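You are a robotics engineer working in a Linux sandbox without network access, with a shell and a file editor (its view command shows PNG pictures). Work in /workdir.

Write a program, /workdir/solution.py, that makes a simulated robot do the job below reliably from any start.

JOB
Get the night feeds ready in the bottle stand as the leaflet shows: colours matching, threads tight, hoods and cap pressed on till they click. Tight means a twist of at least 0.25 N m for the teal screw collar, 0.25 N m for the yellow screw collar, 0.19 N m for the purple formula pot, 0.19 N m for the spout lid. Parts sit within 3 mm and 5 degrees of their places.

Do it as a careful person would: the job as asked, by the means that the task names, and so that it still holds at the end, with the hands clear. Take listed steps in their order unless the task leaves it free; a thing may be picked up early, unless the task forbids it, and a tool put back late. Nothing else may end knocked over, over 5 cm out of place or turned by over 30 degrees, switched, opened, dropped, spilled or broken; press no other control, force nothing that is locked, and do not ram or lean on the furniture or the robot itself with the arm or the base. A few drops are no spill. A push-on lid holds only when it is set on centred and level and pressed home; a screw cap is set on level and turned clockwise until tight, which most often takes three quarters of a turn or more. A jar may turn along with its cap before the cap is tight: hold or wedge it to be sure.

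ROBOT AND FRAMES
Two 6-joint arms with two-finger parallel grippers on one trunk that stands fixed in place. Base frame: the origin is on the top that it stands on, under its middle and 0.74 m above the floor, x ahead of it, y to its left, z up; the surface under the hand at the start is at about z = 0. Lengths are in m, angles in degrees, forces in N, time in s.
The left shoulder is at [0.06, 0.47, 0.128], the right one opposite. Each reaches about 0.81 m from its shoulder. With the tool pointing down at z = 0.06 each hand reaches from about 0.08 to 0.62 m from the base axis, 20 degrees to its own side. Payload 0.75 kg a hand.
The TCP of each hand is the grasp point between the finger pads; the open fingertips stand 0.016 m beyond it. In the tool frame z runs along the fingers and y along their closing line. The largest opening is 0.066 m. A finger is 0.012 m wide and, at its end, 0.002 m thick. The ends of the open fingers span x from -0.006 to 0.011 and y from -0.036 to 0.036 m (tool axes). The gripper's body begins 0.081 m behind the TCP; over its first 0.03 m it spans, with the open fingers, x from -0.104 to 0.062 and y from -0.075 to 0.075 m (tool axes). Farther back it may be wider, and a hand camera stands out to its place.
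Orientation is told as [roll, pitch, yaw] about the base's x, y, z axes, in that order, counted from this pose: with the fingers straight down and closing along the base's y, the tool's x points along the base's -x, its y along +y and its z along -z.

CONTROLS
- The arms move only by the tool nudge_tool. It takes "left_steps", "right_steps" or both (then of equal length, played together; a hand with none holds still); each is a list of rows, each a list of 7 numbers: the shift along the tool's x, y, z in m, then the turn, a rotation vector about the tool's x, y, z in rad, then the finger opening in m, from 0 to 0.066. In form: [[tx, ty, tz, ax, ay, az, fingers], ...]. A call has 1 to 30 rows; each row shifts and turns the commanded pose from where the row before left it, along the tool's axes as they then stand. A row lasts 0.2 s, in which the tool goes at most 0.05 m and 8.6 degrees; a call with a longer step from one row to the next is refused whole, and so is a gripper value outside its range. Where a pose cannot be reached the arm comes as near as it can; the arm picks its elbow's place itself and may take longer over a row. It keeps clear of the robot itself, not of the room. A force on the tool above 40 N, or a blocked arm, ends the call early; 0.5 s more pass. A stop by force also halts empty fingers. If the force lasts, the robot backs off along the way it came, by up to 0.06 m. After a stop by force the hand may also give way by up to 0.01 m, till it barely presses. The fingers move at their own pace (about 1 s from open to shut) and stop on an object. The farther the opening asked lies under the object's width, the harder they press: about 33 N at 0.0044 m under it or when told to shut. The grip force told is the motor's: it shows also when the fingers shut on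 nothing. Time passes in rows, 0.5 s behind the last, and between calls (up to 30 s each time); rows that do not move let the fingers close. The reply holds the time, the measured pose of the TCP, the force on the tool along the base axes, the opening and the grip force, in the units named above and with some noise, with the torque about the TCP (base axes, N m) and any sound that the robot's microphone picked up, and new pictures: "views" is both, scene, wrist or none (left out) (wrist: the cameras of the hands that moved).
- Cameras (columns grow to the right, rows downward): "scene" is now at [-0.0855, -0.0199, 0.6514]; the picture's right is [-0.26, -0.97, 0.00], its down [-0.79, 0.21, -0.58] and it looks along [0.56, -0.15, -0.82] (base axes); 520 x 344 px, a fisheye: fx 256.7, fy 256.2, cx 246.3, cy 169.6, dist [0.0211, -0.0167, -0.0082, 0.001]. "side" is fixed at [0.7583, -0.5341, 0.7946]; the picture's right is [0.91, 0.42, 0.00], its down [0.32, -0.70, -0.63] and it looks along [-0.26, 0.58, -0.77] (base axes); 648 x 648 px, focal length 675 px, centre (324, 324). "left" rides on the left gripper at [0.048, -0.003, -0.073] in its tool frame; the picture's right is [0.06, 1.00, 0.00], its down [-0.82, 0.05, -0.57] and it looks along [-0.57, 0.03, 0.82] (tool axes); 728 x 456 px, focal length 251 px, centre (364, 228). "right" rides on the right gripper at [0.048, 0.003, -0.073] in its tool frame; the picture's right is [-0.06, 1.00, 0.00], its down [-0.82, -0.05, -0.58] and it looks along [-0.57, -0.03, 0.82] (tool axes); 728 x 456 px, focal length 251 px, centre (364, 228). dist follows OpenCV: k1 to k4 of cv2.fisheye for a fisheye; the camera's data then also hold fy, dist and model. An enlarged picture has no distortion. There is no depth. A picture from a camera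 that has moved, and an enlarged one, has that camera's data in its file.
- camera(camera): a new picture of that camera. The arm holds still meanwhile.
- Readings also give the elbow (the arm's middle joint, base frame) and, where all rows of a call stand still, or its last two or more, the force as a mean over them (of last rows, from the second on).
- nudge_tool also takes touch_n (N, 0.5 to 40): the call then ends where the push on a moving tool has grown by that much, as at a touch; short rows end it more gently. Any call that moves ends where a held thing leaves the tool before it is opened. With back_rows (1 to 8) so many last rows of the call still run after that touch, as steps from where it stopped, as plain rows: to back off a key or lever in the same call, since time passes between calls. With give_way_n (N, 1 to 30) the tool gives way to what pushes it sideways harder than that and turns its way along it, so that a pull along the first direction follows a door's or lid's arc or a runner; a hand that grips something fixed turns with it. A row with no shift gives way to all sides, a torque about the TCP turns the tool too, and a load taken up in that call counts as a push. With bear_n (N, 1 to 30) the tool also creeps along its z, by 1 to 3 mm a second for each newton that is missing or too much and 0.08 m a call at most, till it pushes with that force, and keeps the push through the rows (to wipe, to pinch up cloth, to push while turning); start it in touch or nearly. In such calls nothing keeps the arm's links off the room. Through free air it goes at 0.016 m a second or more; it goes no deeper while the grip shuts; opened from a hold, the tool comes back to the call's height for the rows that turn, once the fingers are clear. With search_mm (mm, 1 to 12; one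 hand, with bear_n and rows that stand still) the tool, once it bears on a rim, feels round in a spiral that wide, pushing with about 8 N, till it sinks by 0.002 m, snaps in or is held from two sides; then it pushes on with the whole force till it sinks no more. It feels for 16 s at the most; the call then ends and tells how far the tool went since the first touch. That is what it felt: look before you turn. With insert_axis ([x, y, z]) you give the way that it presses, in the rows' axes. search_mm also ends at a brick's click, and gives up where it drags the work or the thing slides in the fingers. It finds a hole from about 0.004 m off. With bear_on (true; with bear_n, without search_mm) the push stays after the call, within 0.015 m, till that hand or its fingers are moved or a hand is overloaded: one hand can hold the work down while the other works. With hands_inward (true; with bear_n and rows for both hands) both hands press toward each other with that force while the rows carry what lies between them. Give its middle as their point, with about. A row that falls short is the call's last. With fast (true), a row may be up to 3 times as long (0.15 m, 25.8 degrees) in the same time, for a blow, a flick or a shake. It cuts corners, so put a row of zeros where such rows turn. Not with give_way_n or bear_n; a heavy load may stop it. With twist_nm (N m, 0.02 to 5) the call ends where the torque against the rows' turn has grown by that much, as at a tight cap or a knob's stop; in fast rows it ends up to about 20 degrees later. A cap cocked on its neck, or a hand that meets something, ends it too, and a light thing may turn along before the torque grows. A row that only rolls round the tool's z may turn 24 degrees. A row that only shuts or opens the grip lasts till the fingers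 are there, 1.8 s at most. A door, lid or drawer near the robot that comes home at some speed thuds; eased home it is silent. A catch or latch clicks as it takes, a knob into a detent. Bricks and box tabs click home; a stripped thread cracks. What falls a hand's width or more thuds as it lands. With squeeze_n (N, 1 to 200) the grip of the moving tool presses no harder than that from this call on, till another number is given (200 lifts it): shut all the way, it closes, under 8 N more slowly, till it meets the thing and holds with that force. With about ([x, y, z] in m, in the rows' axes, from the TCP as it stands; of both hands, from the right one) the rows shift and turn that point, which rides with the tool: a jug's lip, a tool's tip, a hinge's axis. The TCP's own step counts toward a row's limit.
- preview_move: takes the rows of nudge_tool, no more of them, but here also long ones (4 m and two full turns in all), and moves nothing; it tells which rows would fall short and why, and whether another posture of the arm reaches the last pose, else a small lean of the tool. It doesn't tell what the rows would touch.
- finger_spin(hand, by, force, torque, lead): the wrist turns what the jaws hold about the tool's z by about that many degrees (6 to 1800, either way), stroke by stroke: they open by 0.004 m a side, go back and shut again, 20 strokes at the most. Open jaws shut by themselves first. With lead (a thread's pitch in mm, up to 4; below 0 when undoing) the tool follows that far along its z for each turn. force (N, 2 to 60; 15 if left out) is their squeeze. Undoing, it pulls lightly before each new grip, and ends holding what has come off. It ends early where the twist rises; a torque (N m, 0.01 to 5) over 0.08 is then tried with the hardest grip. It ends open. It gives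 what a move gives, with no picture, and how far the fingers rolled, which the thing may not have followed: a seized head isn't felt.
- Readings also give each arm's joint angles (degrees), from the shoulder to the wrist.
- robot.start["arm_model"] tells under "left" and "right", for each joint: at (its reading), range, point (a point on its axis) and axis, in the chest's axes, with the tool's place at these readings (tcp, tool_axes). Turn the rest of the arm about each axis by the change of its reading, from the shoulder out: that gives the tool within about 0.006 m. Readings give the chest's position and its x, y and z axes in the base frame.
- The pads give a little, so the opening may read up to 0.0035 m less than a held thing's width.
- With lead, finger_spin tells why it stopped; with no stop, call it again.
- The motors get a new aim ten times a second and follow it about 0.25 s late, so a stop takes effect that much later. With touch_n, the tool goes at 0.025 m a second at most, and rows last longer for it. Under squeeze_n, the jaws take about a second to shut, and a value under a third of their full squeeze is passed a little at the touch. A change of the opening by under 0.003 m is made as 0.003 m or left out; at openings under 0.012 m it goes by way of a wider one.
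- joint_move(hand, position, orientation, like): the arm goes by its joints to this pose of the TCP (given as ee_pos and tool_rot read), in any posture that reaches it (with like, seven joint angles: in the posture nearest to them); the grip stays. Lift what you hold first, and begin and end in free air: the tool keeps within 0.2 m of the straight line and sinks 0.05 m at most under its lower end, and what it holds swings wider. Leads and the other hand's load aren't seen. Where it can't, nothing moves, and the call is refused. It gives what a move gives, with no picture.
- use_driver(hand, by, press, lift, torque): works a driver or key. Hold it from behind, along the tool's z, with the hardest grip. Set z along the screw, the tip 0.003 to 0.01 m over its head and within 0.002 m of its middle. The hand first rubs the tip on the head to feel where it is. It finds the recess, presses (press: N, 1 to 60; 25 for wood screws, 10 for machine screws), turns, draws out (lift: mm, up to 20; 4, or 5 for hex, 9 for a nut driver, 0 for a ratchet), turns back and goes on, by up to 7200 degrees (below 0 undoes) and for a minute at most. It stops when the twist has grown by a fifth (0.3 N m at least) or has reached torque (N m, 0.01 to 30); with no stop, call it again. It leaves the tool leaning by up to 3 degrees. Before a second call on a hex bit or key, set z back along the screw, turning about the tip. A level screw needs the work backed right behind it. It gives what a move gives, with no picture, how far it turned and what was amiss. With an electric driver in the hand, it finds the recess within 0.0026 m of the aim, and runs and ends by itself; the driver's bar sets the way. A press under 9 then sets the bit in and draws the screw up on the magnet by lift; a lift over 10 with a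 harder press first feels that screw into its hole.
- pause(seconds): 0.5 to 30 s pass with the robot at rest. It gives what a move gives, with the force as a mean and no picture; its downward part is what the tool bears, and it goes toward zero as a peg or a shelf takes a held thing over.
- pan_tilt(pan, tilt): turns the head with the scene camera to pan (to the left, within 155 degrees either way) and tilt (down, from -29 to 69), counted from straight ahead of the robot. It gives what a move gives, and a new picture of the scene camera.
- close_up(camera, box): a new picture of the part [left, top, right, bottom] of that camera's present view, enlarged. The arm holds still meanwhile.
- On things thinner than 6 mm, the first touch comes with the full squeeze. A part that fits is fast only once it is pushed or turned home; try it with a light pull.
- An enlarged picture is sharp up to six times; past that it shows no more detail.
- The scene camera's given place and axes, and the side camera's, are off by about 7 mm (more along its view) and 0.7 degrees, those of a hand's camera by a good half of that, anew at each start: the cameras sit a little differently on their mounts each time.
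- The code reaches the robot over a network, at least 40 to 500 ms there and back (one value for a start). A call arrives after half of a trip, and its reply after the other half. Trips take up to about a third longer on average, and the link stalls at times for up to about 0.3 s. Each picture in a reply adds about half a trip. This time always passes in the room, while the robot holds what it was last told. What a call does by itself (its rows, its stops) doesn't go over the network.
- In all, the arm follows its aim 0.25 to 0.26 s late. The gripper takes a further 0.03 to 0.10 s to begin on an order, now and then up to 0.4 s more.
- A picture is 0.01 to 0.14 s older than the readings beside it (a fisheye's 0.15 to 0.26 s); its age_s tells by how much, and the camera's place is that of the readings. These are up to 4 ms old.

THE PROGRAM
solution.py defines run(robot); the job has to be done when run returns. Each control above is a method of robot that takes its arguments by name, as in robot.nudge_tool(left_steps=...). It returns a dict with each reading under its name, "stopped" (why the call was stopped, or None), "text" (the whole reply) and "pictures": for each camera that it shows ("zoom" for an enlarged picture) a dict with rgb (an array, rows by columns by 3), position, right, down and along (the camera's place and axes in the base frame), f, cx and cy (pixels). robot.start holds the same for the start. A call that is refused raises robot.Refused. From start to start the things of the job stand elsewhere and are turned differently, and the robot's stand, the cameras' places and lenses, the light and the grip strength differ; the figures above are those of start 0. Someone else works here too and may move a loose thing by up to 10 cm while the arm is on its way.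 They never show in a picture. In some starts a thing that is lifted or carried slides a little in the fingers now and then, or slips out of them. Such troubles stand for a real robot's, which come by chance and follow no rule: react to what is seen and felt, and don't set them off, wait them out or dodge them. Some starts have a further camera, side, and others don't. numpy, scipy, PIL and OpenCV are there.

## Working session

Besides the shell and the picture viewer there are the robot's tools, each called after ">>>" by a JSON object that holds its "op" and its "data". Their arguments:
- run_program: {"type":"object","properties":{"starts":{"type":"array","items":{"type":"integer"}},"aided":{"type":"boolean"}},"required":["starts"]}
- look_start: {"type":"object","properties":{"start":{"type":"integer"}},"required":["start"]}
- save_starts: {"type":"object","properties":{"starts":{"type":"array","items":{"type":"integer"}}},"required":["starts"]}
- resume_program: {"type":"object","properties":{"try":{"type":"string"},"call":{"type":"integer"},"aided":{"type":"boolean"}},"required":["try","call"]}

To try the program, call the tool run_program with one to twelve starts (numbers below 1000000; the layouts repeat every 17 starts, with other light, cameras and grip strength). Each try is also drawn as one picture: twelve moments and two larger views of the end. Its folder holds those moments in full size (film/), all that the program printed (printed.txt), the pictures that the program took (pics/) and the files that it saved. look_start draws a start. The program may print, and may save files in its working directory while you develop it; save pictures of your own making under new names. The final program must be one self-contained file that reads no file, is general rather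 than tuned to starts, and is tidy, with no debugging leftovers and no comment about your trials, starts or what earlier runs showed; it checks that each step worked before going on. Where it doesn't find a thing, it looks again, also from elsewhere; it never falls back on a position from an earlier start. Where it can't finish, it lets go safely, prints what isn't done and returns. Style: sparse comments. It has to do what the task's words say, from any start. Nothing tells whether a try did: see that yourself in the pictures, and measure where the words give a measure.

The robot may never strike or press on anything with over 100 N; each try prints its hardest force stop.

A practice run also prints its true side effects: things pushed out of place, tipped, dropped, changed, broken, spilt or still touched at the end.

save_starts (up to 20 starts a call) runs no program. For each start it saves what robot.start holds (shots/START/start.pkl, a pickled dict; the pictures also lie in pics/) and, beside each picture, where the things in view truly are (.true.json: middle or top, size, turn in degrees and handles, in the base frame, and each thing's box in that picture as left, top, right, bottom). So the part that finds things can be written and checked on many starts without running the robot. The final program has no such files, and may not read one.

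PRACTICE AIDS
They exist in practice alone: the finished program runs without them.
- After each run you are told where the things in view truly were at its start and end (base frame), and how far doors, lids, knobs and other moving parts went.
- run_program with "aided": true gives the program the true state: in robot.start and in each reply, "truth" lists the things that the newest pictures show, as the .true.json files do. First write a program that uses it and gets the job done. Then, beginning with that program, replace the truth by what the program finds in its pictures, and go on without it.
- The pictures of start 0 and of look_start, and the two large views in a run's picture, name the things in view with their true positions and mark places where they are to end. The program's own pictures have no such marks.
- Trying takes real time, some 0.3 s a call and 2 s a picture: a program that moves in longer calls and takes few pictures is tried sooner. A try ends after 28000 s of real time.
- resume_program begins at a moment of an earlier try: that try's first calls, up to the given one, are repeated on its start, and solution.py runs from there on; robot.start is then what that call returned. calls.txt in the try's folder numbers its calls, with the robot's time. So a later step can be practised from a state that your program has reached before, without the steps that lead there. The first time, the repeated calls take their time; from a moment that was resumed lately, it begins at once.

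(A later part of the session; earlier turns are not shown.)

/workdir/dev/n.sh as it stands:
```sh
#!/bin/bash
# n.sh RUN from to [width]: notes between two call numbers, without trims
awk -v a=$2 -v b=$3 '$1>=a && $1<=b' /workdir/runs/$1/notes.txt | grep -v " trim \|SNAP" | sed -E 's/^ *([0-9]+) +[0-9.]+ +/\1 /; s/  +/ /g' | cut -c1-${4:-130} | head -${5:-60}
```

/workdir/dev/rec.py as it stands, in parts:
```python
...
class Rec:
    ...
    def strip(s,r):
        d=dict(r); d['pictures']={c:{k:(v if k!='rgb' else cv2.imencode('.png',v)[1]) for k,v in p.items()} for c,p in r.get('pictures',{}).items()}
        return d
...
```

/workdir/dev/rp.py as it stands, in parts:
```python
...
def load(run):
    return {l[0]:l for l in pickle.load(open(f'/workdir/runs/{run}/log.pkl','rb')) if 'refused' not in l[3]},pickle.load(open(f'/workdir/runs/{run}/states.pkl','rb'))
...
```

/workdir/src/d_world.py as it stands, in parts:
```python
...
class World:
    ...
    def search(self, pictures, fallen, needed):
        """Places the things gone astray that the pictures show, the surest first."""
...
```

```bash
cd /workdir; cat src/e_arm.py
```

```text
# ---------------------------------------------------------------- the robot

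OPEN = 0.066
STIFFNESS = np.array([43, 265, 227, 10.4, 37.1, 10.4])
FRICTION = DEG * np.array([0.28, 0, 0.4, 0.08, 0.1, 0.22])
NOTICED = DEG * np.array([0.03, 0.04, 0.06, 0.1, 0.08, 0.15])
WANDER = np.r_[[0.7 * MM] * 3, [0.15 * DEG] * 3]


class Setback(Exception):
    """A step did not work out; it may when it is tried afresh."""


def hand_spheres(gap):
    """Centres and radii in the tool frame."""
    d = np.array([1.5, 5, 10, 17, 26, 38, 52, 68, 85])
    r = np.minimum(1 + 0.21 * d, 11.5)
    half = np.minimum(5 + 0.35 * d, 29) - r
    rows = [np.c_[2.5 + k * half, side * (gap / MM / 2 + 0.11 * np.minimum(d, 60) + r), 16 - d, r]
            for side in (-1, 1) for k in (-1, 0, 1)]
    rows += [[x, y, -92, 16] for x in (-8, 8) for y in range(-62, 63, 31)]
    rows += [[x, y, z, 17] for x, z in ((-91, -100), (-72, -112)) for y in (-9, 9)]
    rows += [[53, 0, -82, 13], [32, 0, -92, 12], [-45, 0, -120, 22],
             [-7, 0, -122, 33], [0, 0, -160, 34], [0, 0, -200, 38]]
    return MM * np.vstack(rows)


class Head:
    def __init__(self, robot, world):
        self.robot, self.balance = robot, 1.0
        self.at = world.allot([6 * MM] * 3 + [0.7 * DEG] * 3)
        self.swell = world.allot([0.2], -0.3)
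        self.whole = None

    def view(self, x, told):
        error = x[..., self.at]
        return pose(rot(error[..., 3:]) @ told[:3, :3], told[:3, 3] + error[..., :3])

    def zoom(self, point, half_angle):
        if self.whole is None:
            self.whole = Picture(self.robot.pan_tilt(pan=0, tilt=45)["pictures"]["scene"], self)
        whole = self.whole
        ray = unit(apply(inv(whole.told), np.array([point]))[0])
        half = whole.f * half_angle
        centre = whole.centre + whole.f * math.acos(ray[2]) * unit(ray[:2])
        centre = np.clip(centre, half, whole.size - half)
        box = [int(v) for v in np.r_[centre - half, centre + half]]
        return self.robot.close_up(camera="scene", box=box)["pictures"]["zoom"]

    def survey(self):
        shots = [self.zoom([0.5, y, 0.03], 13 * DEG) for y in (0.04, 0.35, -0.27)]
        if np.isscalar(self.balance):
            self.balance = white_balance([Picture(shot, self) for shot in shots])
        return [Picture(shot, self) for shot in shots]


class Arm:
    """q holds the joint angles as the motors read them; the world's state makes them true."""

    def __init__(self, robot, world, hand):
        self.robot, self.world, self.hand = robot, world, hand
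        self.sign = 1 if hand == "left" else -1
        self.shoulder = np.array([0.06, 0.47 * self.sign, 0.128])
        self.at = world.allot(np.r_[DEG * np.array([2, 2, 2, 4, 2, 2]), 0.5, 0.5, 1.0,
                                    [4 * MM] * 3, 0.4 * DEG, 0.4 * DEG, 0,
                                    [0.5 * MM] * 3, [0.3 * DEG] * 3, WANDER])
        world.x[self.at[7]] = 1.0
        self.swell = world.allot([0.2], -0.3)
        self.balance, self.held, self.grasp, self.other = 1.0, None, None, None
        self.q = ik(self.reading(robot.start))
        told = Picture(robot.start["pictures"][hand], self).told
        self.nominal = self.mount = inv(moved(self.reading(robot.start), self.shoulder)) @ told
        self.aim = fk(self.q - droop(self.q))
        self.opening, self.gap, self.outlooks = OPEN, robot.start[hand + "_finger_gap"], 0
        self.side, self.trim, self.clicked, self.laden = np.zeros(6, int), np.zeros((3, 6)), False, False

    def reading(self, reply):
        R = Rotation.from_euler("xyz", reply[self.hand + "_tool_rot"], degrees=True).as_matrix()
        return pose(R @ R_DOWN, reply[self.hand + "_ee_pos"] - self.shoulder)

    def bend(self, x, q):
        c = x[..., self.at]
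        return c[..., :6] + droop(q) * (c[..., 6:9] @ np.eye(6)[[1, 2, 4]])

    def ends(self, x):
        c = x[..., self.at]
        return moved(motion(c[..., 9:15]), self.shoulder), motion(c[..., 15:21] + c[..., 21:27])

    def place(self, x, q=None):
        q = self.q if q is None else q
        base, tip = self.ends(x)
        return base @ fk(q + self.bend(x, q)) @ tip

    def states(self):
        return self.at

    def view(self, x, told):
        return self.place(x) @ self.mount

    def tool(self, q=None):
        return self.place(self.world.x, q)

    def solve(self, T):
        base, tip = self.ends(self.world.x)
        real = ik(inv(base) @ T @ inv(tip))
        q = real - self.bend(self.world.x, real)
        q = real - self.bend(self.world.x, q)
        return np.where(real[..., 2:3] > ELBOW_BEND + 6 * DEG, q, real)

    def spheres(self, q, gap, laden=False):
        hand = hand_spheres(gap)
        for part, T in self.world.tower(self.held) if laden else []:
            skin = apply(self.held.T @ T, part.shape.skin)
            hand = np.vstack([hand, np.c_[skin, np.zeros(len(skin))]])
        elbow, wrist, axes, _ = chain(q + self.bend(self.world.x, q))
        upper, forearm = elbow - math.tan(ELBOW_BEND) * np.cross(axes[:, 2], elbow), wrist - elbow
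        links = [(share * upper, 0.03) for share in (0.45, 0.62, 0.8, 0.97)]
        links += [(elbow + share * forearm + aside * axes[:, 2], 0.029)
                  for share in (0, 0.13) for aside in (-0.028, 0, 0.028)]
        links += [(elbow + share * forearm, 0.036) for share in (0.28, 0.42, 0.56, 0.7, 0.85)]
        centres, radii = zip(*links)
        return (np.concatenate([apply(self.tool(q), hand[:, :3]), self.shoulder + np.stack(centres, 1)], 1),
                np.r_[hand[:, 3], radii])

    def cover(self, picture):
        centres, radii = self.spheres(self.q[None], self.gap)
        picture.cover_spheres(apply(inv(picture.view(self.world.x)), centres[0]), radii)

    def arrive(self, q):
        self.world.fade(self.at[21:], WANDER, math.exp(-np.abs(q - self.q).sum() / (60 * DEG)))
        self.q = q

    def read(self, reply):
        self.arrive(ik(self.reading(reply)))
        self.gap, self.reply = reply[self.hand + "_finger_gap"], reply
        self.clicked |= any(sound in str(reply.get("heard")) for sound in ("snap", "click"))
        return reply

    def shoot(self, data=None):
        picture = Picture(data or self.robot.camera(camera=self.hand)["pictures"][self.hand], self)
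        picture.cover_fingers(self.mount, self.gap)
        self.arrive(ik(moved(picture.told @ inv(self.nominal), -self.shoulder)))
        self.other.cover(picture)
        return picture

    def look(self):
        picture = self.shoot()
        self.world.observe(picture)
        return picture

    def calibrate(self):
        """Finds the camera's mount and colour cast; True if the fingers showed well enough."""
        data = self.robot.camera(camera=self.hand)["pictures"][self.hand]
        self.balance = self.balance * white_balance([self.shoot(data)])
        self.mount, support = find_mount(self.shoot(data), self.nominal, self.gap)
        self.world.observe(self.shoot(data))
        return support > 0.55

    def rows(self, joints):
        """Rows that take the commanded pose to that of these joint angles."""
        start, change = self.aim, offset(inv(self.aim) @ fk(joints))
        count = math.ceil(max(norm(change[:3]) / 0.045, norm(change[3:]) / (8 * DEG), 1))
        rows = []
        for i in range(1, count + 1):
            aim = start @ motion(change * i / count)
            rows.append(offset(inv(self.aim) @ aim).tolist() + [self.opening])
            self.aim = aim
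        return rows

    def send(self, rows, **options):
        """A stop resets the commanded poses, which are then only roughly known."""
        for i in range(0, len(rows), 30):
            try:
                reply = self.read(self.robot.nudge_tool(**{self.hand + "_steps": rows[i:i + 30]}, **options))
            except self.robot.Refused as refusal:
                self.aim = fk(self.q - droop(self.q))
                raise Setback(f"a move of the {self.hand} arm was refused") from refusal
            if reply["stopped"]:
                for arm in (self, self.other):
                    arm.read(reply)
                    arm.aim = fk(arm.q - 0.6 * droop(arm.q))
                if "left the tool" in reply["stopped"] and self.held:
                    self.lose()
                raise Setback(f"the {self.hand} arm {reply['stopped'].split(';')[0]}")
        return reply

    def lose(self):
        thing, self.held = self.held, None
        self.world.detach(thing, 4 * MM)
        thing.missed = True

    def aim_for(self, q, wrench=None):
        """The command that makes the soft, sticky joints rest at q and push with the wrench."""
        sag = droop(q)
        stick = FRICTION + np.abs(sag) * [0, 0.6, 0, 0.22, 0, 0]
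        aim = q - sag + self.side * stick + self.trim[self.side, np.arange(6)]
        return aim if wrench is None else aim + jacobian(q).T @ wrench / STIFFNESS

    def follow(self, path, speed, rest=2, wrench=None, **options):
        """Moves through joint angles, easing in and out."""
        path = np.vstack([self.q, path])
        miles = mileage(path)
        count = math.ceil(miles[-1] / (0.2 * speed) + 0.5)
        shares = np.arange(1, count + 1) / count
        marks = miles[-1] * (shares - 0.12 * np.sin(2 * math.pi * shares))
        rows, anchor = [], self.q
        for q in np.stack([np.interp(marks, miles, angles) for angles in path.T], 1):
            asked = np.abs(q - anchor) > NOTICED
            self.side = np.where(asked, np.sign(q - anchor), self.side).astype(int)
            anchor = np.where(asked, q, anchor)
            rows += self.rows(self.aim_for(q, wrench))
        return self.send(rows + [[0, 0, 0, 0, 0, 0, self.opening]] * rest, **options)

    def line(self, T):
        start = self.tool()
        count = math.ceil(norm(offset(inv(start) @ T) * [1, 1, 1, 0.2, 0.2, 0.2]) / 0.01 + 0.01)
        return self.solve(blend(start, T, np.arange(1, count + 1) / count))

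    def glide(self, T, speed=0.04, **options):
        """Goes straight through free air, and learns from where the joints come to rest."""
        path, start = self.line(T), self.q
        reply = self.follow(path, speed, **options)
        miss = np.clip(path[-1] - self.q, -0.4 * DEG, 0.4 * DEG)
        slid = self.side * (self.q - start) > 0.4 * DEG
        self.learn([0.5, 0.5, 0.5, 0.3, 0.2, 0.3] * miss * slid)
        self.trim *= 0.95
        return reply

    def learn(self, change):
        at = self.side, np.arange(6)
        self.trim[at] = np.clip(self.trim[at] + change, -0.6 * DEG, 0.6 * DEG)

    def arc(self, T, point, start, end, pitch=0.0):
        """Joint angles for the pose T as it swings about the upright through the point."""
        angles = np.linspace(start, end, 2 + int(abs(end - start) / (3 * DEG)))[1:]
        turns = pose(rot_about(2, angles), point + UP * pitch * angles[:, None] / math.tau)
        return self.solve(turns @ moved(T, -point))

    def twist(self, point):
        """The torque on the tool about the upright through the point."""
        force, torque = self.reply[self.hand + "_ft_force"], self.reply[self.hand + "_wrist_torque"]
        return torque[2] + np.cross(self.tool()[:3, 3] - point, force)[2]

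    def miss(self, T, point, slack):
        """Shift and turn that take the tool to T, at a point of the base frame, in units of slack."""
        change = T @ inv(self.tool())
        return np.r_[apply(change, point[None])[0] - point, offset(change)[3:]] / slack

    def trim_to(self, T, point, slack):
        """A small correction, which leaves the sticky big joints alone where the wrist can do it."""
        J, miss = jacobian(self.q), self.miss(T, point, slack)
        J[:3] += np.cross(J[3:].T, point - self.tool()[:3, 3]).T
        J, options = J / slack[:, None], []
        for free in itertools.product((0, 1), (0, 1), (0, 1), (1,), (1,), (1,)):
            A = J * free
            step = np.linalg.solve(A.T @ A + np.eye(6) / (4 * DEG) ** 2, A.T @ miss)
            effort = np.where(step * self.side > 0, 0.5, 1.5) @ (np.array(free) * [0.5, 1, 1, 0, 0, 0])
            options.append((((miss - A @ step) ** 2).sum() + effort, step))
        step = min(options, key=lambda option: option[0])[1]
        self.side[step == 0] = 0
        goal = self.q + step
        self.follow([goal], 0.03)
        stuck = (goal - self.q) * step > 0.6 * step ** 2
        self.learn([0.7, 0.7, 0.7, 0.35, 0.35, 0] * np.clip(step, -0.3 * DEG, 0.3 * DEG) * stuck)

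    def resync(self):
        """A joint move to where the arm is: it resets the commanded pose, which drifts with use."""
        T = fk(self.q - droop(self.q))
        rpy = Rotation.from_matrix(T[:3, :3] @ R_DOWN).as_euler("xyz", degrees=True)
        try:
            self.read(self.robot.joint_move(
                hand=self.hand, position=(T[:3, 3] + self.shoulder).tolist(), orientation=rpy.tolist(),
                like=np.insert(self.q * MIRROR[self.hand] / DEG, 2, 0).tolist()))
        except self.robot.Refused:
            return
        self.aim, self.side = T, np.zeros(6, int)

    def grip(self, opening, **options):
        self.opening = opening
        return self.send([[0, 0, 0, 0, 0, 0, opening]], **options)

    def posture(self, x, y, z, azimuth, tilt):
        """Joint angles for a pose given for the left arm and mirrored for the right."""
        T = pose(lean(self.sign * azimuth * DEG, tilt * DEG), (x, self.sign * y, z))
        return ik(moved(T, -self.shoulder))
```

```bash
cd /workdir; sed -n 95,167p src/a_geometry.py; cat src/f_plan.py
```

```text
def along(T, distance):
    return moved(T, distance * T[..., :3, 2])


def tilt_of(T):
    return np.arccos(np.clip(T[..., 2, 2], -1, 1))


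def lean(azimuth, tilt):
    """Tool axes with the fingers tilted from straight down toward the azimuth, camera below."""
    return rot_about(2, azimuth) @ rot_about(1, -np.asarray(tilt)) @ R_DOWN


# ---------------------------------------------------------------- kinematics

UPPER_ARM, FOREARM, HAND, ELBOW_BEND = 0.30585, 0.30, 0.1997, math.atan2(0.05955, 0.3)
JOINT_LOW = DEG * np.array([-120, -90, 24, -115, 12, -168])
JOINT_HIGH = DEG * np.array([120, 66, 165, 115, 120, 168])
MIRROR = {"left": np.array([-1, 1, 1, -1, 1, -1]), "right": np.ones(6)}


def chain(q):
    """Elbow, wrist, the six joint axes and the tool pose, from the shoulder."""
    frames = [rot_about(2, q[..., 0])]
    for j, axis in enumerate((1, 1, 2, 1, 2), 1):
        frames.append(frames[-1] @ rot_about(axis, q[..., j]))
    elbow = frames[1] @ (UPPER_ARM * np.array([math.sin(ELBOW_BEND), 0, math.cos(ELBOW_BEND)]))
    wrist = elbow + FOREARM * frames[2][..., 2]
    axes = np.stack([F[..., axis] for F, axis in zip(frames, (2, 1, 1, 2, 1, 2))], -2)
    return elbow, wrist, axes, pose(frames[5], wrist + HAND * frames[5][..., 2])


def fk(q):
    return chain(q)[3]


def ik(T):
    """Joint angles with the elbow up; a pose out of reach gets a straight elbow."""
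    x, y, z = np.moveaxis(T[..., :3, 3] - HAND * T[..., :3, 2], -1, 0)
    cosine = (x * x + y * y + z * z - UPPER_ARM ** 2 - FOREARM ** 2) / (2 * UPPER_ARM * FOREARM)
    fold = np.arccos(np.clip(cosine, -1, 1))
    q0 = np.arctan2(y, x)
    rise = np.arctan2(FOREARM * np.sin(fold), UPPER_ARM + FOREARM * np.cos(fold))
    q1 = np.arctan2(np.hypot(x, y), z) - rise - ELBOW_BEND
    q2 = fold + ELBOW_BEND
    M = rot_about(1, -q1 - q2) @ rot_about(2, -q0) @ T[..., :3, :3]
    return np.stack([q0, q1, q2, np.arctan2(M[..., 1, 2], M[..., 0, 2]), tilt_of(M),
                     np.arctan2(M[..., 2, 1], -M[..., 2, 0])], -1)


def leeway(q):
    return np.minimum(q - JOINT_LOW, JOINT_HIGH - q).min(-1)


def mileage(path):
    """Distance gone at each point of a path of joint angles, with turns counted as well."""
    shifts = norm(np.diff(fk(path)[:, :3, 3], axis=0))
    return np.r_[0, np.cumsum(np.maximum(shifts, 0.2 * np.abs(np.diff(path, axis=0)).max(1)))]


def jacobian(q):
    elbow, wrist, axes, T = chain(q)
    pivots = np.array([np.zeros(3), np.zeros(3), elbow, wrist, wrist, wrist])
    return np.vstack([np.cross(axes, T[:3, 3] - pivots).T, axes.T])


def droop(q):
    """How far gravity turns each soft joint past its aim."""
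    elbow, wrist, axes, T = chain(q)
    out = np.stack([np.cos(q[..., 0]), np.sin(q[..., 0]), 0 * q[..., 0]], -1)
    re, rw, rt = [(p * out).sum(-1) for p in (elbow, wrist, T[..., :3, 3])]
    roll, pitch = [(axes[..., j, :] * np.cross(UP, T[..., :3, 3] - wrist)).sum(-1) for j in (3, 4)]
    return DEG * np.stack([0 * re, re + 1.25 * rw + 0.75 * rt, 1.45 * (rt - re), 2 * roll, 1.4 * pitch, 0 * re], -1)


# ---------------------------------------------------------------- planning

FINGERTIP = MM * np.array([2.5, 0, 16])
BACK_OFF = 0.06
SPIN_STEP = 4 * DEG
SPINS = np.arange(90) * SPIN_STEP

# For each kind: how low the fingertips reach on it (mm), its width there (mm), the least and greatest
# angle between the fingers and its axis, and for tight places a smaller play of the open fingers (mm).
HOLDS = {
    "bottle": [(89, 40, 0, 80), (58, 54, 20, 80), (36, 54, 50, 130)],
    "vent": [(74, 23, 0, 80), (67.5, 42, 90, 130), (28, 7.6, 55, 75), (38, 7.6, 80, 130)],
    "teat": [(4.5, 30.8, 0, 75), (-2, 42, 80, 130)],
    "collar": [(3, 55.4, 0, 70), (1, 55.4, 80, 180)],
    "hood": [(18, 56, 0, 70), (14, 56, 80, 180)],
    "base pot": [(25.5, 54, 0, 70), (25.5, 54, 40, 60, 8)],
    "top pot": [(34, 54, 0, 70), (18, 54, 50, 70)],
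    "lid": [(11.3, 54, 0, 70), (31.5, 20.8, 0, 50), (8, 54, 80, 180)],
    "cap": [(5, 28, 0, 70), (3, 28, 80, 180)],
}


class Grasp:
    """T is the tool's pose in the frame of the thing."""

    def __init__(self, low, width, angle, flipped, play=20):
        self.width, self.angle = width, angle
        self.opening = min(width + play * MM, 2.7 * width, OPEN)
        self.least = max(width - 8.5 * MM, width / 2)
        R, s = lean(0, angle) @ rot_about(2, math.pi * flipped), math.sin(angle)
        self.T = pose(R, np.array([8 * MM * s, 0, low + 4.7 * MM * s]) - R @ FINGERTIP)
        self.merit = -abs(angle / DEG - 35) / 15 - 2 * flipped - (width > 0.05) - (play < 20)


class Poke(Grasp):
    """Shut fingers whose lower tip is at this height on the thing's axis."""

    def __init__(self, height, angle):
        super().__init__(0, 0, angle, 0)
        self.T, self.opening = moved(self.T, UP * height - apply(self.T, FINGER_OUTLINE[2:3])[0]), 0.0


class Planner:
    def __init__(self, world, arms):
        self.world, self.arms = world, arms
        self.whim, self.dice = 0.0, np.random.default_rng(0)

    def grasps(self, thing):
        """Holds on the thing or on what is screwed to it, where nothing wider is in the way.
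        The camera has to see a bottle's bands, which do not show from above."""
        tower, found = self.world.tower(thing), []
        for part, T in tower:
            if part is thing or part.fast and part.kind in ("collar", "top pot", "lid"):
                for low, width, least, most, *play in HOLDS[part.kind]:
                    low, width = low * MM + T[2, 3], width * MM
                    if all(2 * other.shape.radius_at(low + up * MM - U[2, 3]) < width + MM
                           for other, U in tower if other is not part for up in range(0, 26, 2)):
                        angles = [a for a in range(least, most + 1, 5) if a <= 80 or a % 10 == 0]
                        found += [Grasp(low, width, a * DEG, flipped, *play) for a in angles for flipped in (0, 1)
                                  if not (flipped and a < 70 and thing.kind == "bottle")]
        return found

    def clearance(self, arm, q, gap, but=(), close=(), laden=False, alone=False):
        """For each row of q the distance from everything, up to 4 cm. Things named close may be
        grazed. Room is left for the leaflet on its easel and for clutter beyond the trays."""
        centres, radii = arm.spheres(q, gap, laden)
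        x, y, z = np.moveaxis(centres, -1, 0)
        things = [(thing, self.world.where(thing)) for thing in self.world.known()]
        middle = np.mean([T[1, 3] for thing, T in things if thing.kind == "ring"] or [0.0])
        front = np.maximum(0.86 * (x - 0.293 - 0.11 * np.abs(y) + 0.6 * z), z - 0.27)
        leaflet = np.hypot(np.maximum(front, 0), np.maximum(np.abs(y - 0.025) - 0.285, 0))
        clutter = np.maximum(z - 0.065, 0.47 - np.abs(y - middle))
        floor = z - np.where(radii < 4 * MM, TRAY_FLOOR - 4 * MM, 6 * MM)
        room = np.minimum(np.min([leaflet, clutter, floor], 0) - radii, 0.04)
        for thing, T in things:
            if thing not in but and thing.root().holder is not arm:
                points = apply(inv(T), centres)
                near = norm(points - thing.shape.middle) < thing.shape.bound + radii + 0.04
                distance = thing.shape.distance(points[near]) - radii[np.nonzero(near)[1]]
                room[near] = np.minimum(room[near], distance + 8 * MM * (thing in close))
        if alone:
            return room.min(1)
        return np.minimum(room.min(1), self.apart((centres, radii), arm.other, arm.other.q, arm.other.gap) - 5 * MM)

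    def apart(self, spheres, arm, q, gap):
        """For each pose of the spheres their distance from an arm."""
        (centres, radii), (theirs, sizes) = spheres, arm.spheres(q[None], gap)
        distance = np.full(centres.shape[:2], 0.1)
        near = norm(centres - theirs[0].mean(0)) < 0.45
        distance[near] = (cdist(centres[near], theirs[0]) - sizes).min(1) - radii[np.nonzero(near)[1]]
        return distance.min(1)

    def table(self, arm, thing, T, grasps, rise):
        """How good each grasp is at each spin, for the thing at T and raised; -inf where unfit.
        After a setback some whim is added, so that the next attempt differs."""
        tower, close = [part for part, _ in self.world.tower(thing)], self.world.column(T)
        merit = np.full((len(grasps), len(SPINS)), -np.inf)
        for row, grasp in zip(merit, grasps):
            tools = spun(T, SPINS) @ grasp.T
            q = arm.solve(np.stack([tools, along(tools, -BACK_OFF / 2), along(tools, -BACK_OFF)]
                                   + [moved(tools, UP * rise * share) for share in (0.5, 1) if rise]))
            slack = leeway(q).min(0)
            fit = np.nonzero((slack > 0) & (np.abs(q - q[0]).max((0, 2)) < 60 * DEG))[0]
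            if len(fit):
                room = self.clearance(arm, q[:, fit].reshape(-1, 6), grasp.opening, tower, close, alone=True)
                room = room.reshape(len(q), -1).min(0) / MM
                ease = (np.minimum(slack[fit] / DEG, 16) / 3 - np.abs(q[0, fit, 3:]).sum(1) / (90 * DEG)
                        - 8 * np.abs(tools[fit, 2, 1]))
                row[fit] = np.where(room > 1, 4 * np.log(np.clip(room, 1, 14)) + ease, -np.inf)
        whims = self.dice.normal(size=(len(grasps), 1)) + np.cos(3 * SPINS + self.dice.uniform(0, math.tau))
        return merit + self.whim * whims

    def pairing(self, jar, jar_pose, cap, cap_pose):
        """The best way for one hand to hold the jar while the other swings the cap round: a merit,
        arm, grasp and spin for either hand, and the angle of the swing."""
        holds = [Grasp(low * MM, 54 * MM, angle * DEG, 0) for angle in (50, 60, 70, 80)
                 for low in ((58, 36) if jar.kind == "bottle" else (22,))]
        low, width, _, _ = HOLDS[cap.kind][0]
        turns = [Grasp(low * MM, width * MM, angle * DEG, 0) for angle in range(20, 51, 5)]
        best = (-np.inf, None, None, 0)
        for holder, turner in (self.arms, self.arms[::-1]):
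            holding, turning = self.table(holder, jar, jar_pose, holds, 0), self.table(turner, cap, cap_pose, turns, 0)
            hands = [turner.spheres(turner.solve(spun(cap_pose, SPINS[row > 0]) @ grasp.T), OPEN)
                     for grasp, row in zip(turns, turning)]
            for i, j in zip(*np.unravel_index(np.argsort(-holding, None)[:44:2], holding.shape)):
                if holding[i, j] < 5:
                    break
                q = holder.solve(spun(jar_pose, SPINS[j]) @ holds[i].T)
                for grasp, row, hand in zip(turns, turning.copy(), hands):
                    row[row > 0] = np.minimum(row[row > 0], self.apart(hand, holder, q, OPEN) / MM - 6)
                    worst = row
                    for steps in range(1, 31):
                        worst = np.minimum(worst, np.roll(row, steps))
                        merit = min(worst.max(), 12) + 0.5 * holding[i, j] + 6 * math.log(steps) + grasp.merit
                        if worst.max() > 4 and steps > 7 and merit > best[0]:
                            best = (merit, (holder, holds[i], SPINS[j]), (turner, grasp, SPINS[worst.argmax()]),
                                    steps * SPIN_STEP)
        return best

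    def stretch(self, a, b, level):
        """Joint angles from a to b; with level, the tool takes the shortest turn."""
        shares = np.linspace(0, 1, 2 + int(mileage(np.array([a, b]))[-1] / 0.015))
        if not level:
            return a + shares[:, None] * (b - a)
        A, B = [pose(rot_about(2, -q[0])) @ fk(q) for q in (a, b)]
        return ik(pose(rot_about(2, a[0] + shares * (b[0] - a[0]))) @ blend(A, B, shares))

    def route(self, arm, goal, gap, margin):
        """A clear path to these joint angles, or None. Pots and loose towers stay upright on it."""
        thing, ends = arm.held, np.array([arm.q, goal])
        laden = thing is not None
        upright = laden and ("pot" in thing.kind or len(self.world.tower(thing)) > 1)
        most_tilt = tilt_of(arm.tool(ends) @ thing.T).max() + 10 * DEG if upright else None
        end_room = np.minimum(self.clearance(arm, ends, gap, laden=laden), margin) - 2 * MM
        end_slack = min(leeway(ends).min(), 0) - 6 * DEG

        def fits(q):
            tools = arm.tool(q)
            far = norm(tools[:, None, :3, 3] - arm.tool(ends)[:, :3, 3])
            needed = np.minimum((end_room + 7 * margin * far).min(1), margin)
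            good = (leeway(q) > end_slack) & (self.clearance(arm, q, gap, laden=laden) > needed)
            return good & (tilt_of(tools @ thing.T) < most_tilt) if upright else good

        def link(a, b):
            for level in (True, False):
                path = self.stretch(a, b, level)
                if np.abs(np.diff(path, axis=0)).max() < 14 * DEG and fits(path).all():
                    return path
            return None

        def detours(q):
            T, waist = fk(q), rot_about(2, q[0])
            shifts = [waist @ [-back, aside, up] for up in (0.03, 0.07, 0.13, 0.2) for back in (0, 0.06, 0.14)
                      for aside in (0, -0.08, 0.08)]
            shifts += [-back * T[:3, 2] + UP * up for back in (0.04, 0.09) for up in (0, 0.05)]
            turned = [pose(rot_about(2, turn) @ T[:3, :3], T[:3, 3]) for turn in (0, -0.7, 0.7)]
            q = ik(np.array([moved(V, shift) for V in turned for shift in shifts]))
            return q[(leeway(q) > 0) & fits(q)]

        direct = link(*ends)
        if direct is not None:
            return direct
        nodes = np.vstack([ends, detours(arm.q), detours(goal)])
        tips, links = fk(nodes)[:, :3, 3], {}
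        cost = np.maximum(cdist(tips, tips), 0.2 * cdist(nodes, nodes, "chebyshev")) + 0.04
        while len(links) < 700:
            total, before = dijkstra(cost, indices=0, return_predecessors=True)
            if total[1] == np.inf:
                break
            legs = [(before[1], 1)]
            while legs[0][0]:
                legs.insert(0, (before[legs[0][0]], legs[0][0]))
            for i, j in legs:
                if (i, j) not in links:
                    links[i, j] = link(nodes[i], nodes[j])
                cost[i, j] = np.inf if links[i, j] is None else 0.7 * cost[i, j]
            if all(links[leg] is not None for leg in legs):
                return np.vstack([links[leg] for leg in legs])
        return None
```

```bash
cd /workdir/dev; awk '$1>=174 && $1<=192' ../runs/030_start39/notes.txt | grep " trim " | cut -c1-150; ./n.sh 030_start39 213 330 130 200 | grep -v "watch\|look" | cut -c1-110 | tail -32
```

```text
 177  298.0   trim [-2.4 4.7 18.9] [3.1 5.0 -0.0] -> [1.7 1.5 -11.2] [-1.8 1.8 1.4] [-1  0 -1  1  1  1]
 178  299.6   trim [1.7 1.5 -11.2] [-1.8 1.8 1.4] -> [-0.2 1.7 7.5] [-1.0 1.0 1.8] [ 0  1  0 -1 -1  1]
 179  301.4   trim [-0.2 1.7 7.5] [-1.0 1.0 1.8] -> [1.0 0.8 10.2] [-1.1 0.5 1.8] [ 0  1 -1  1  1  1]
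 180  303.1   trim [1.0 0.8 10.2] [-1.1 0.5 1.8] -> [2.1 1.1 0.3] [-1.5 0.9 1.6] [ 0  0 -1 -1  1  1]
 184  308.2   trim [-1.4 5.4 5.5] [1.4 5.9 -0.0] -> [1.2 0.5 3.7] [-1.7 2.0 2.8] [ 0  1 -1  1  1  1]
 185  309.7   trim [1.2 0.5 3.7] [-1.7 2.0 2.8] -> [0.3 1.1 3.7] [-1.6 2.0 3.1] [ 0  1 -1 -1  1  1]
 186  311.2   trim [0.3 1.1 3.7] [-1.6 2.0 3.1] -> [-0.7 0.4 8.2] [-2.1 2.0 3.2] [ 0  1 -1 -1  1  1]
 187  312.9   trim [-0.7 0.4 8.2] [-2.1 2.0 3.2] -> [0.3 2.1 6.7] [-1.3 1.7 3.3] [ 0  1 -1 -1  1  1]
 188  314.6   trim [0.3 2.1 6.7] [-1.3 1.7 3.3] -> [0.4 0.8 6.4] [-1.7 1.6 3.1] [ 0  1 -1  1  1  1]
 189  316.2   trim [0.4 0.8 6.4] [-1.7 1.6 3.1] -> [0.8 1.5 10.2] [-1.2 1.4 3.1] [ 0  1 -1 -1  1  1]
226 glide 101.3 left [70.3 91.6 22.9] f [-0.8 -1.7 -2.9]
227 glide 116.7 left [71.8 87.1 40.0] f [-0.1 0.7 0.3]
229 stroke 4 off [-3.2 -8.9 -8.5] f [-1.6 -0.6 -0.7] 0.0 -0.14 0.026
231 stroke 5 off [3.0 2.2 -7.2] f [0.9 2.0 -4.1] 0.01 -0.1 0.026
233 stroke 4 off [0.1 0.4 23.9] f [-0.5 0.2 -2.8] 0.02 -0.16 0.026
235 glide 130.6 left [82.9 99.0 37.1] f [2.5 3.7 -3.5]
250 glide 106.2 left [73.5 89.8 21.7] f [-3.8 -3.4 -1.6]
251 glide 117.2 left [74.5 88.2 35.7] f [-3.4 -2.7 1.2]
253 stroke 5 off [-3.4 -7.7 -8.9] f [-1.6 -0.9 1.0] -0.03 -0.14 0.026
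255 stroke 4 off [-16.0 -27.2 -12.8] f [-1.4 -2.0 -1.1] 0.01 -0.11 0.026
257 stroke 4 off [-7.7 -3.7 -8.5] f [5.3 6.8 -2.2] -0.04 -0.1 0.026
259 stroke 4 off [-3.1 -3.3 8.1] f [-1.5 -1.1 0.3] 0.0 -0.12 0.026
261 glide 187.4 left [113.9 136.5 47.0] f [-1.9 -1.8 -2.8]
276 glide 156.3 left [110.3 133.2 64.2] f [10.5 12.3 -0.8]
277 glide 182.2 left [110.7 131.7 44.5] f [-0.1 0.3 -3.2]
279 stroke 5 off [-0.4 -5.1 -5.7] f [-0.5 0.2 -0.4] -0.01 -0.04 0.0262
281 stroke 5 off [-3.0 -4.0 1.4] f [6.2 7.7 -1.9] -0.01 -0.13 0.0262
282 SETBACK ('yellow', 'teat') the cream teat does not go down
286 glide 22.9 left [1.0 -2.4 -4.6] f [10.8 15.6 1.1]
290 glide 9.0 left [-0.6 -1.7 -8.3] f [-11.8 -14.8 6.2]
292 stroke 0 off [1.8 -0.3 -0.2] f [-7.8 -9.3 9.1] 0.0 0.07 0.0272
294 glide 2.3 left [-0.9 0.3 -1.0] f [-9.8 -11.5 2.7]
302 glide 8.4 left [-0.6 -1.3 -7.1] f [10.3 13.4 3.4]
304 stroke 0 off [-0.0 -0.6 -0.4] f [11.4 15.3 3.6] -0.03 -0.04 0.0264
308 glide 60.0 left [0.3 8.8 3.8] f [2.8 3.9 -3.5]
315 RECOVERED astray [] seats [('teal bottle', 'teal ring'), ('yellow bottle', 'yellow ring'), ('blue vent', '
315 bottle UNSEEN s0.73/16 t0.6 true[523, 124, 62] err[10.1 -0.4 0.2] T0 y92 | teat UNSEEN s0.84/66 t0.0 true[
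315 PLAN cream teat left 35 w31 20.0
319 glide 30.2 left [1.5 -1.4 0.3] f [-4.5 8.9 1.6]
321 glide 31.2 left [1.0 -0.4 2.1] f [-5.4 9.6 2.0]
325 grip 0.0198 {'squeeze_n': 3} 0.0276 0.8
326 glide 30.0 left [-0.7 0.3 -0.8] f [-0.7 0.8 -5.3]
```

```bash
cd /workdir/dev; cat rec.py | sed -n 1,44p | cut -c1-220; cat > q2.py <<'E'
import sys,glob,pickle,numpy as np
for d in sorted(sum([glob.glob('/workdir/runs/'+a+'*') for a in sys.argv[1:]],[])):
    log=pickle.load(open(d+'/log.pkl','rb')); out=[]; 
    for h in ('left','right'):
        cur=None
        for i,e in enumerate(log):
            r=e[-1] if isinstance(e[-1],dict) else e[2]
            q=r.get(h+'_joint angles') if isinstance(r,dict) else None
            if q is None: continue
            if q[3]<36:
                if cur and i-cur[1]<12: cur[1]=i; cur[2]=min(cur[2],q[3])
                else: cur=[i,i,q[3],h[0]]; out.append(cur)
    print(d[-11:],' '.join(f"{c[3]}{c[0]}:{c[2]:.0f}" for c in out))
E
python q2.py 030 029 028 2>&1 | cut -c1-250
```

```text
import pickle, time, cv2, io, base64, zlib, traceback
np.set_printoptions(precision=1, suppress=True, linewidth=200, formatter={'float':lambda v:f'{v:.1f}'})
STATE=None
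class Rec:
    def __init__(s, robot):
        s.r=robot; s.start=robot.start; s.Refused=robot.Refused; s.log=[]; s.n=0; s.states={}; s.truth=[]; s.t=0; s.est={}
        s.log.append((0,'start',{},s.strip(robot.start),0))
    def strip(s,r):
        d=dict(r); d['pictures']={c:{k:(v if k!='rgb' else cv2.imencode('.png',v)[1]) for k,v in p.items()} for c,p in r.get('pictures',{}).items()}
        return d
    def __getattr__(s,name):
        f=getattr(s.r,name)
        def g(**kw):
            t=time.time(); s.n+=1
            try: r=f(**kw)
            except s.r.Refused as e:
                s.n-=1; s.log.append((s.n,name,kw,{'refused':str(e)},time.time()-t)); raise
            s.log.append((s.n,name,kw,s.strip(r),time.time()-t)); s.t=r.get('time_s',s.t)
            if r.get('pictures'): s.truth=r.get('truth') or []
            extra=[l for l in r['text'].split('\n') if not l.startswith(('time_s','left_','right_','left joints','right joints','chest','head pan','taken','stops so far'))]
            if name!='close_up' and (extra or r['stopped']): note('   TEXT',r['stopped'],extra)
            return r
        return g
    def save(s):
        pickle.dump(s.log,open('log.pkl','wb')); pickle.dump(s.states,open('states.pkl','wb')); pickle.dump(s.est,open('est.pkl','wb'))
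        open('notes.txt','w').write('\n'.join(NOTES)+'\n')
NOTES=[]; REC=None
def note(*a): NOTES.append(f'{REC.n:4d} {REC.t:6.1f} '+' '.join(str(x) for x in a))
class Pk(pickle.Pickler):
    def persistent_id(s,o):
        if o is REC: return ('rec',)
        if isinstance(o,type) and o.__name__ in globals() and o is globals()[o.__name__] and not o.__module__.startswith(('numpy','scipy')): return ('g',o.__name__)
        if isinstance(o,Shape): return ('shape',[k for k,v in SHAPES.items() if v is o][0])
        if isinstance(o,np.ndarray) and o.size>100000: return ('none',)
class Un(pickle.Unpickler):
    def persistent_load(s,p): return {'rec':lambda:REC,'g':lambda:globals()[p[1]],'shape':lambda:SHAPES[p[1]],'none':lambda:None}[p[0]]()
def dumps(o): b=io.BytesIO(); Pk(b).dump(o); return zlib.compress(b.getvalue())
def loads(b): return Un(io.BytesIO(zlib.decompress(b))).load()
def snap(label,o): REC.states[label]=(REC.n,dumps(o)); note('SNAP',label)
Arm.outlooks=2; Arm.laden=False; Thing.turned=0.
def restore():
    n,b=pickle.loads(base64.b64decode(STATE)); REC.n=n; o=loads(b); HH[:]=[x for x in (list(o) if isinstance(o,tuple) else [o,getattr(o,'H',None),getattr(o,'hands',None)]) if isinstance(x,Hands)][:1]; return o
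TRUE={'teal bottle':'teal feeding bottle','yellow bottle':'yellow feeding bottle','blue vent':'vent tube','cream teat':'silicone teat','pink base pot':'pink formula pot','purple top pot':'purple formula pot','teal collar
def true_of(world,t):
028_start11 
028_start13 
028_start16 
/028_start8 
029_start34 
029_start35 
029_start39 
029_start43 
030_start39 
030_start44 
030_start48 
030_start49 
```

```bash
cd /workdir/dev; sed -i 's/r=e\[-1\] if isinstance(e\[-1\],dict) else e\[2\]/r=e[3]/; s/enumerate(log)/[(e[0],e) for e in log]/' q2.py; python - <<'E'
import pickle
log=pickle.load(open('/workdir/runs/030_start39/log.pkl','rb')); print([k for k in log[5][3].keys()])
E
python q2.py 030 029 028 2>&1 | cut -c1-250
```

```text
['stopped', 'text', 'time_s', 'left_ee_pos', 'left_tool_rot', 'left_ft_force', 'left_wrist_torque', 'left_finger_gap', 'left_gripper_force', 'left_joint angles', 'left_elbow', 'right_ee_pos', 'right_tool_rot', 'right_ft_force', 'right_wrist_torque', 'right_finger_gap', 'right_gripper_force', 'right_joint angles', 'right_elbow', 'chest position', 'chest axes', 'head pan, tilt', 'truth', 'pictures']
028_start11 l684:26
028_start13 l769:34 r190:29
028_start16 r0:34
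/028_start8 l667:21 r162:33
029_start34 l636:29 r63:33 r172:32 r824:34
029_start35 l670:34
029_start39 l650:31 r67:34 r118:35 r174:25
029_start43 l642:21 r114:29
030_start39 l791:30 r78:35 r175:12 r225:12
030_start44 l725:26 r65:35
030_start48 r101:36
030_start49 r111:30
```

```bash
cd /workdir/dev; grep -h " glide " ../runs/02[89]*/notes.txt ../runs/030_start4*/notes.txt | python -c "
import sys,re,numpy as np
v=[]
for l in sys.stdin:
    m=re.search(r'left \[([^\]]*)\]',l); a=np.array(m.group(1).split(),float); v.append((np.hypot(*a[:2]),l.strip()[:90]))
v.sort(reverse=True); print(len(v)); [print(round(x,1),l) for x,l in v[:14]]"; sed -n 1,94p ../src/a_geometry.py; sed -n 44,120p rec.py | cut -c1-200
```

```text
1882
5.8 993 1578.0   glide 27.1 left [4.0 -4.2 -1.1] f [-7.1 -7.1 2.7]
4.6 471  748.0   glide 30.0 left [-2.7 -3.7 -0.0] f [-0.8 -0.2 -6.3]
4.5 510  885.9   glide 60.0 left [1.5 4.2 1.9] f [1.4 -2.6 -3.8]
4.5 146  259.7   glide 30.0 left [3.3 3.0 10.2] f [4.5 1.8 -0.3]
4.4 190  313.0   glide 28.3 left [4.4 -0.3 6.5] f [-10.7 -4.2 0.2]
3.7 763 1208.6   glide 6.7 left [2.6 -2.7 4.6] f [-2.4 2.4 2.2]
3.7 759 1406.9   glide 60.0 left [0.7 3.6 0.1] f [6.5 -10.4 -3.5]
3.6 996 1581.7   glide 30.4 left [3.3 -1.5 -0.5] f [-8.0 -8.1 3.2]
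3.4 141  253.5   glide 27.9 left [3.2 1.1 6.0] f [-13.6 -5.6 -0.6]
3.4 1147 1871.5   glide 59.4 left [2.7 -2.0 3.1] f [3.0 -6.7 -1.7]
3.4 56   98.0   glide 29.6 left [3.0 1.5 3.5] f [-3.1 -1.9 2.2]
3.3 758 1305.9   glide 30.4 left [3.1 -1.0 2.5] f [-1.4 0.6 3.0]
3.2 439  771.4   glide 60.0 left [3.2 0.3 3.7] f [3.6 -7.5 -1.2]
3.2 41   77.1   glide 7.8 left [-2.1 2.4 1.3] f [14.6 11.2 0.9]
"""Assembles the night feed set in the bottle stand, in the order of the leaflet."""
import itertools
import math
from contextlib import suppress

import cv2
import numpy as np
from scipy.sparse.csgraph import dijkstra
from scipy.spatial.distance import cdist
from scipy.spatial.transform import Rotation

# ---------------------------------------------------------------- geometry

MM = 0.001
DEG = math.pi / 180
UP = np.array([0.0, 0.0, 1.0])
R_DOWN = np.diag([-1.0, 1.0, -1.0])


def norm(v):
    return np.linalg.norm(v, axis=-1)


def unit(v):
    return v / np.maximum(norm(v), 1e-12)[..., None]


def rot(v):
    v = np.array(v, float)
    return Rotation.from_rotvec(v.reshape(-1, 3)).as_matrix().reshape(v.shape + (3,))


def rot_about(axis, angle):
    angle = np.asarray(angle, float)
    i, j = (axis + 1) % 3, (axis + 2) % 3
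    R = np.zeros(angle.shape + (3, 3))
    R[..., axis, axis] = 1
    R[..., i, i] = R[..., j, j] = np.cos(angle)
    R[..., j, i] = np.sin(angle)
    R[..., i, j] = -R[..., j, i]
    return R


def pose(R=np.eye(3), p=(0, 0, 0)):
    p = np.asarray(p, float)
    T = np.zeros(np.broadcast_shapes(R.shape[:-2], p.shape[:-1]) + (4, 4))
    T[..., :3, :3], T[..., :3, 3], T[..., 3, 3] = R, p, 1
    return T


def inv(T):
    R = np.swapaxes(T[..., :3, :3], -1, -2)
    return pose(R, -(R @ T[..., :3, 3:])[..., 0])


def apply(T, points):
    return points @ np.swapaxes(T[..., :3, :3], -1, -2) + T[..., None, :3, 3]


def moved(T, shift):
    return pose(T[..., :3, :3], T[..., :3, 3] + shift)


def motion(x):
    """The pose for a shift and a rotation vector; offset() is its inverse."""
    return pose(rot(x[..., 3:]), x[..., :3])


def offset(T):
    turn = Rotation.from_matrix(T[..., :3, :3].reshape(-1, 3, 3)).as_rotvec()
    return np.concatenate([T[..., :3, 3], turn.reshape(T.shape[:-2] + (3,))], -1)


def align(a, b):
    """The least rotation that takes direction a to direction b."""
    v = np.cross(a, b)
    axis = unit(v) if norm(v) > 1e-9 else np.array([1.0, 0.0, 0.0])
    return rot(axis * math.atan2(norm(v), a @ b))


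def blend(A, B, shares):
    shares = np.asarray(shares, float)[..., None]
    return pose(A[:3, :3] @ rot(shares * offset(inv(A) @ B)[3:]), A[:3, 3] + shares * (B - A)[:3, 3])


def spun(T, angle):
    return T @ pose(rot_about(2, angle))


def spun_like(T, other):
    """The pose T, turned about its own z to lie as near to the other as it can."""
    return pose(align(other[:3, 2], T[:3, 2]) @ other[:3, :3], T[:3, 3])


def true_of(world,t):
    T=world.where(t); m=T[:3,:3]@t.shape.middle+T[:3,3]
    c=[x for x in REC.truth if x['name']==TRUE.get(t.name)]
    return (m,min(c,key=lambda x:norm(np.array(x['centre'])-m))) if c else (m,None)
def report(world,things):
    out=[]
    for t in things:
        if t is None or t.T is None: continue
        m,x=true_of(world,t); s=getattr(t,'sighting',None)
        out.append(f"{t.name.split()[-1]}{'' if t.seen else ' UNSEEN'} s{s.support if s else 0:.2f}/{s.edges if s else 0} t{tilt_of(world.where(t))/DEG:.1f}"+(f" true{[round(v*1000) for v in x['centre
    return ' | '.join(out)
FOCUS=[]; HH=[]
def instrument():
    init=Hands.__init__
    def init2(s,*a): init(s,*a); HH[:]=[s]
    Hands.__init__=init2
    look,glide,grip,plan=Arm.look,Arm.glide,Arm.grip,Hands.plan
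    def look2(s,*a,**k):
        s.H=HH[0] if HH else None; before=dumps(s); r=look(s,*a,**k); REC.est[REC.n]=before
        note('  look',report(s.world,FOCUS),'MISSED' if any(t.missed for t in s.world.things) else '',*[t.name for t in s.world.things if t.missed]); return r
    def glide2(s,T,*a,**k):
        d=norm((T-s.tool())[:3,3]); r=glide(s,T,*a,**k); note('  glide',round(d/MM,1),'left',(T-s.tool())[:3,3]/MM,'f',np.array(r.get(s.hand+'_mean force',r[s.hand+'_ft_force']))); return r
    def grip2(s,o,**k):
        r=grip(s,o,**k); note('  grip',o,k,s.gap,r[s.hand+'_gripper_force']); return r
    def plan2(s,thing,goal,*a,**k):
        r=plan(s,thing,goal,*a,**k); FOCUS[:]=[thing]+([goal] if isinstance(goal,Thing) else [])
        note('PLAN',thing.name,r[1].hand,round(r[2].angle/DEG),f'w{r[2].width/MM:.0f}','flip' if r[2].T[2,0]>1e-6 else '','stop' if r[5] is not goal else '',np.round(r[0])); return r
    screw,follow,seat=Hands.screw,Arm.follow,Hands.seat
    def screw2(s,cap,jar,*a,**k):
        FOCUS[:]=[cap,jar]; r=s.planner.pairing(jar,s.world.where(jar),cap,s.world.where(cap))
        note('SCREW',cap.name,np.round(r[0]),[(x[0].hand,round(x[1].angle/DEG),round(x[2]/DEG)) for x in r[1:3] if x],round(r[3]/DEG)); return screw(s,cap,jar,*a,**k)
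    def follow2(s,*a,**k):
        T=s.tool(); r=follow(s,*a,**k)
        if 'twist_nm' in k or k.get('wrench') is not None:
            note('  stroke',round(offset(s.tool()@inv(T))[5]/DEG),'off',(s.tool()-T)[:3,3]/MM,'f',np.array(r.get(s.hand+'_mean force',r[s.hand+'_ft_force'])),r['left_wrist_torque'][2],r['right_wrist_t
        return r
    def seat2(s,thing,*a,**k):
        s.__dict__.pop('sitting',0)
        try: return seat(s,thing,*a,**k)
        finally:
            if hasattr(s,'sitting'): note('SITS',thing.name,s.sitting[:3,3]/MM,round(tilt_of(s.sitting)/DEG,1))
    Hands.screw,Arm.follow,Hands.seat=screw2,follow2,seat2
    watch=Hands.watch
    def watch2(s,thing):
        before=dumps((s,thing)); watch(s,thing); REC.est[REC.n]=before; note('  watch',report(s.world,FOCUS),'MISSED' if any(t.missed for t in s.world.things) else '',*[t.name for t in s.world.things 
    Hands.watch=watch2
    trim=Arm.trim_to; press=Hands.press
    def press2(s,cap): FOCUS[:]=[cap,cap.root()]; note('PRESS',cap.name); return press(s,cap)
    Hands.press=press2
    def trim2(s,T,point,slack):
        a=s.miss(T,point,slack)*slack; c=apply(inv(s.tool()),point[None]); r=trim(s,T,point,slack); b=s.miss(T,apply(s.tool(),c)[0],slack)*slack
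        note('  trim',a[:3]/MM,a[3:]/DEG,'->',b[:3]/MM,b[3:]/DEG,s.side); return r
    Arm.trim_to=trim2
    Arm.look,Arm.glide,Arm.grip,Hands.plan=look2,glide2,grip2,plan2
def run(robot):
    global REC
    REC=Rec(robot); instrument()
    try: main(REC)
    except Exception: note(traceback.format_exc()); print(traceback.format_exc()[-600:])
    finally: REC.save()
```

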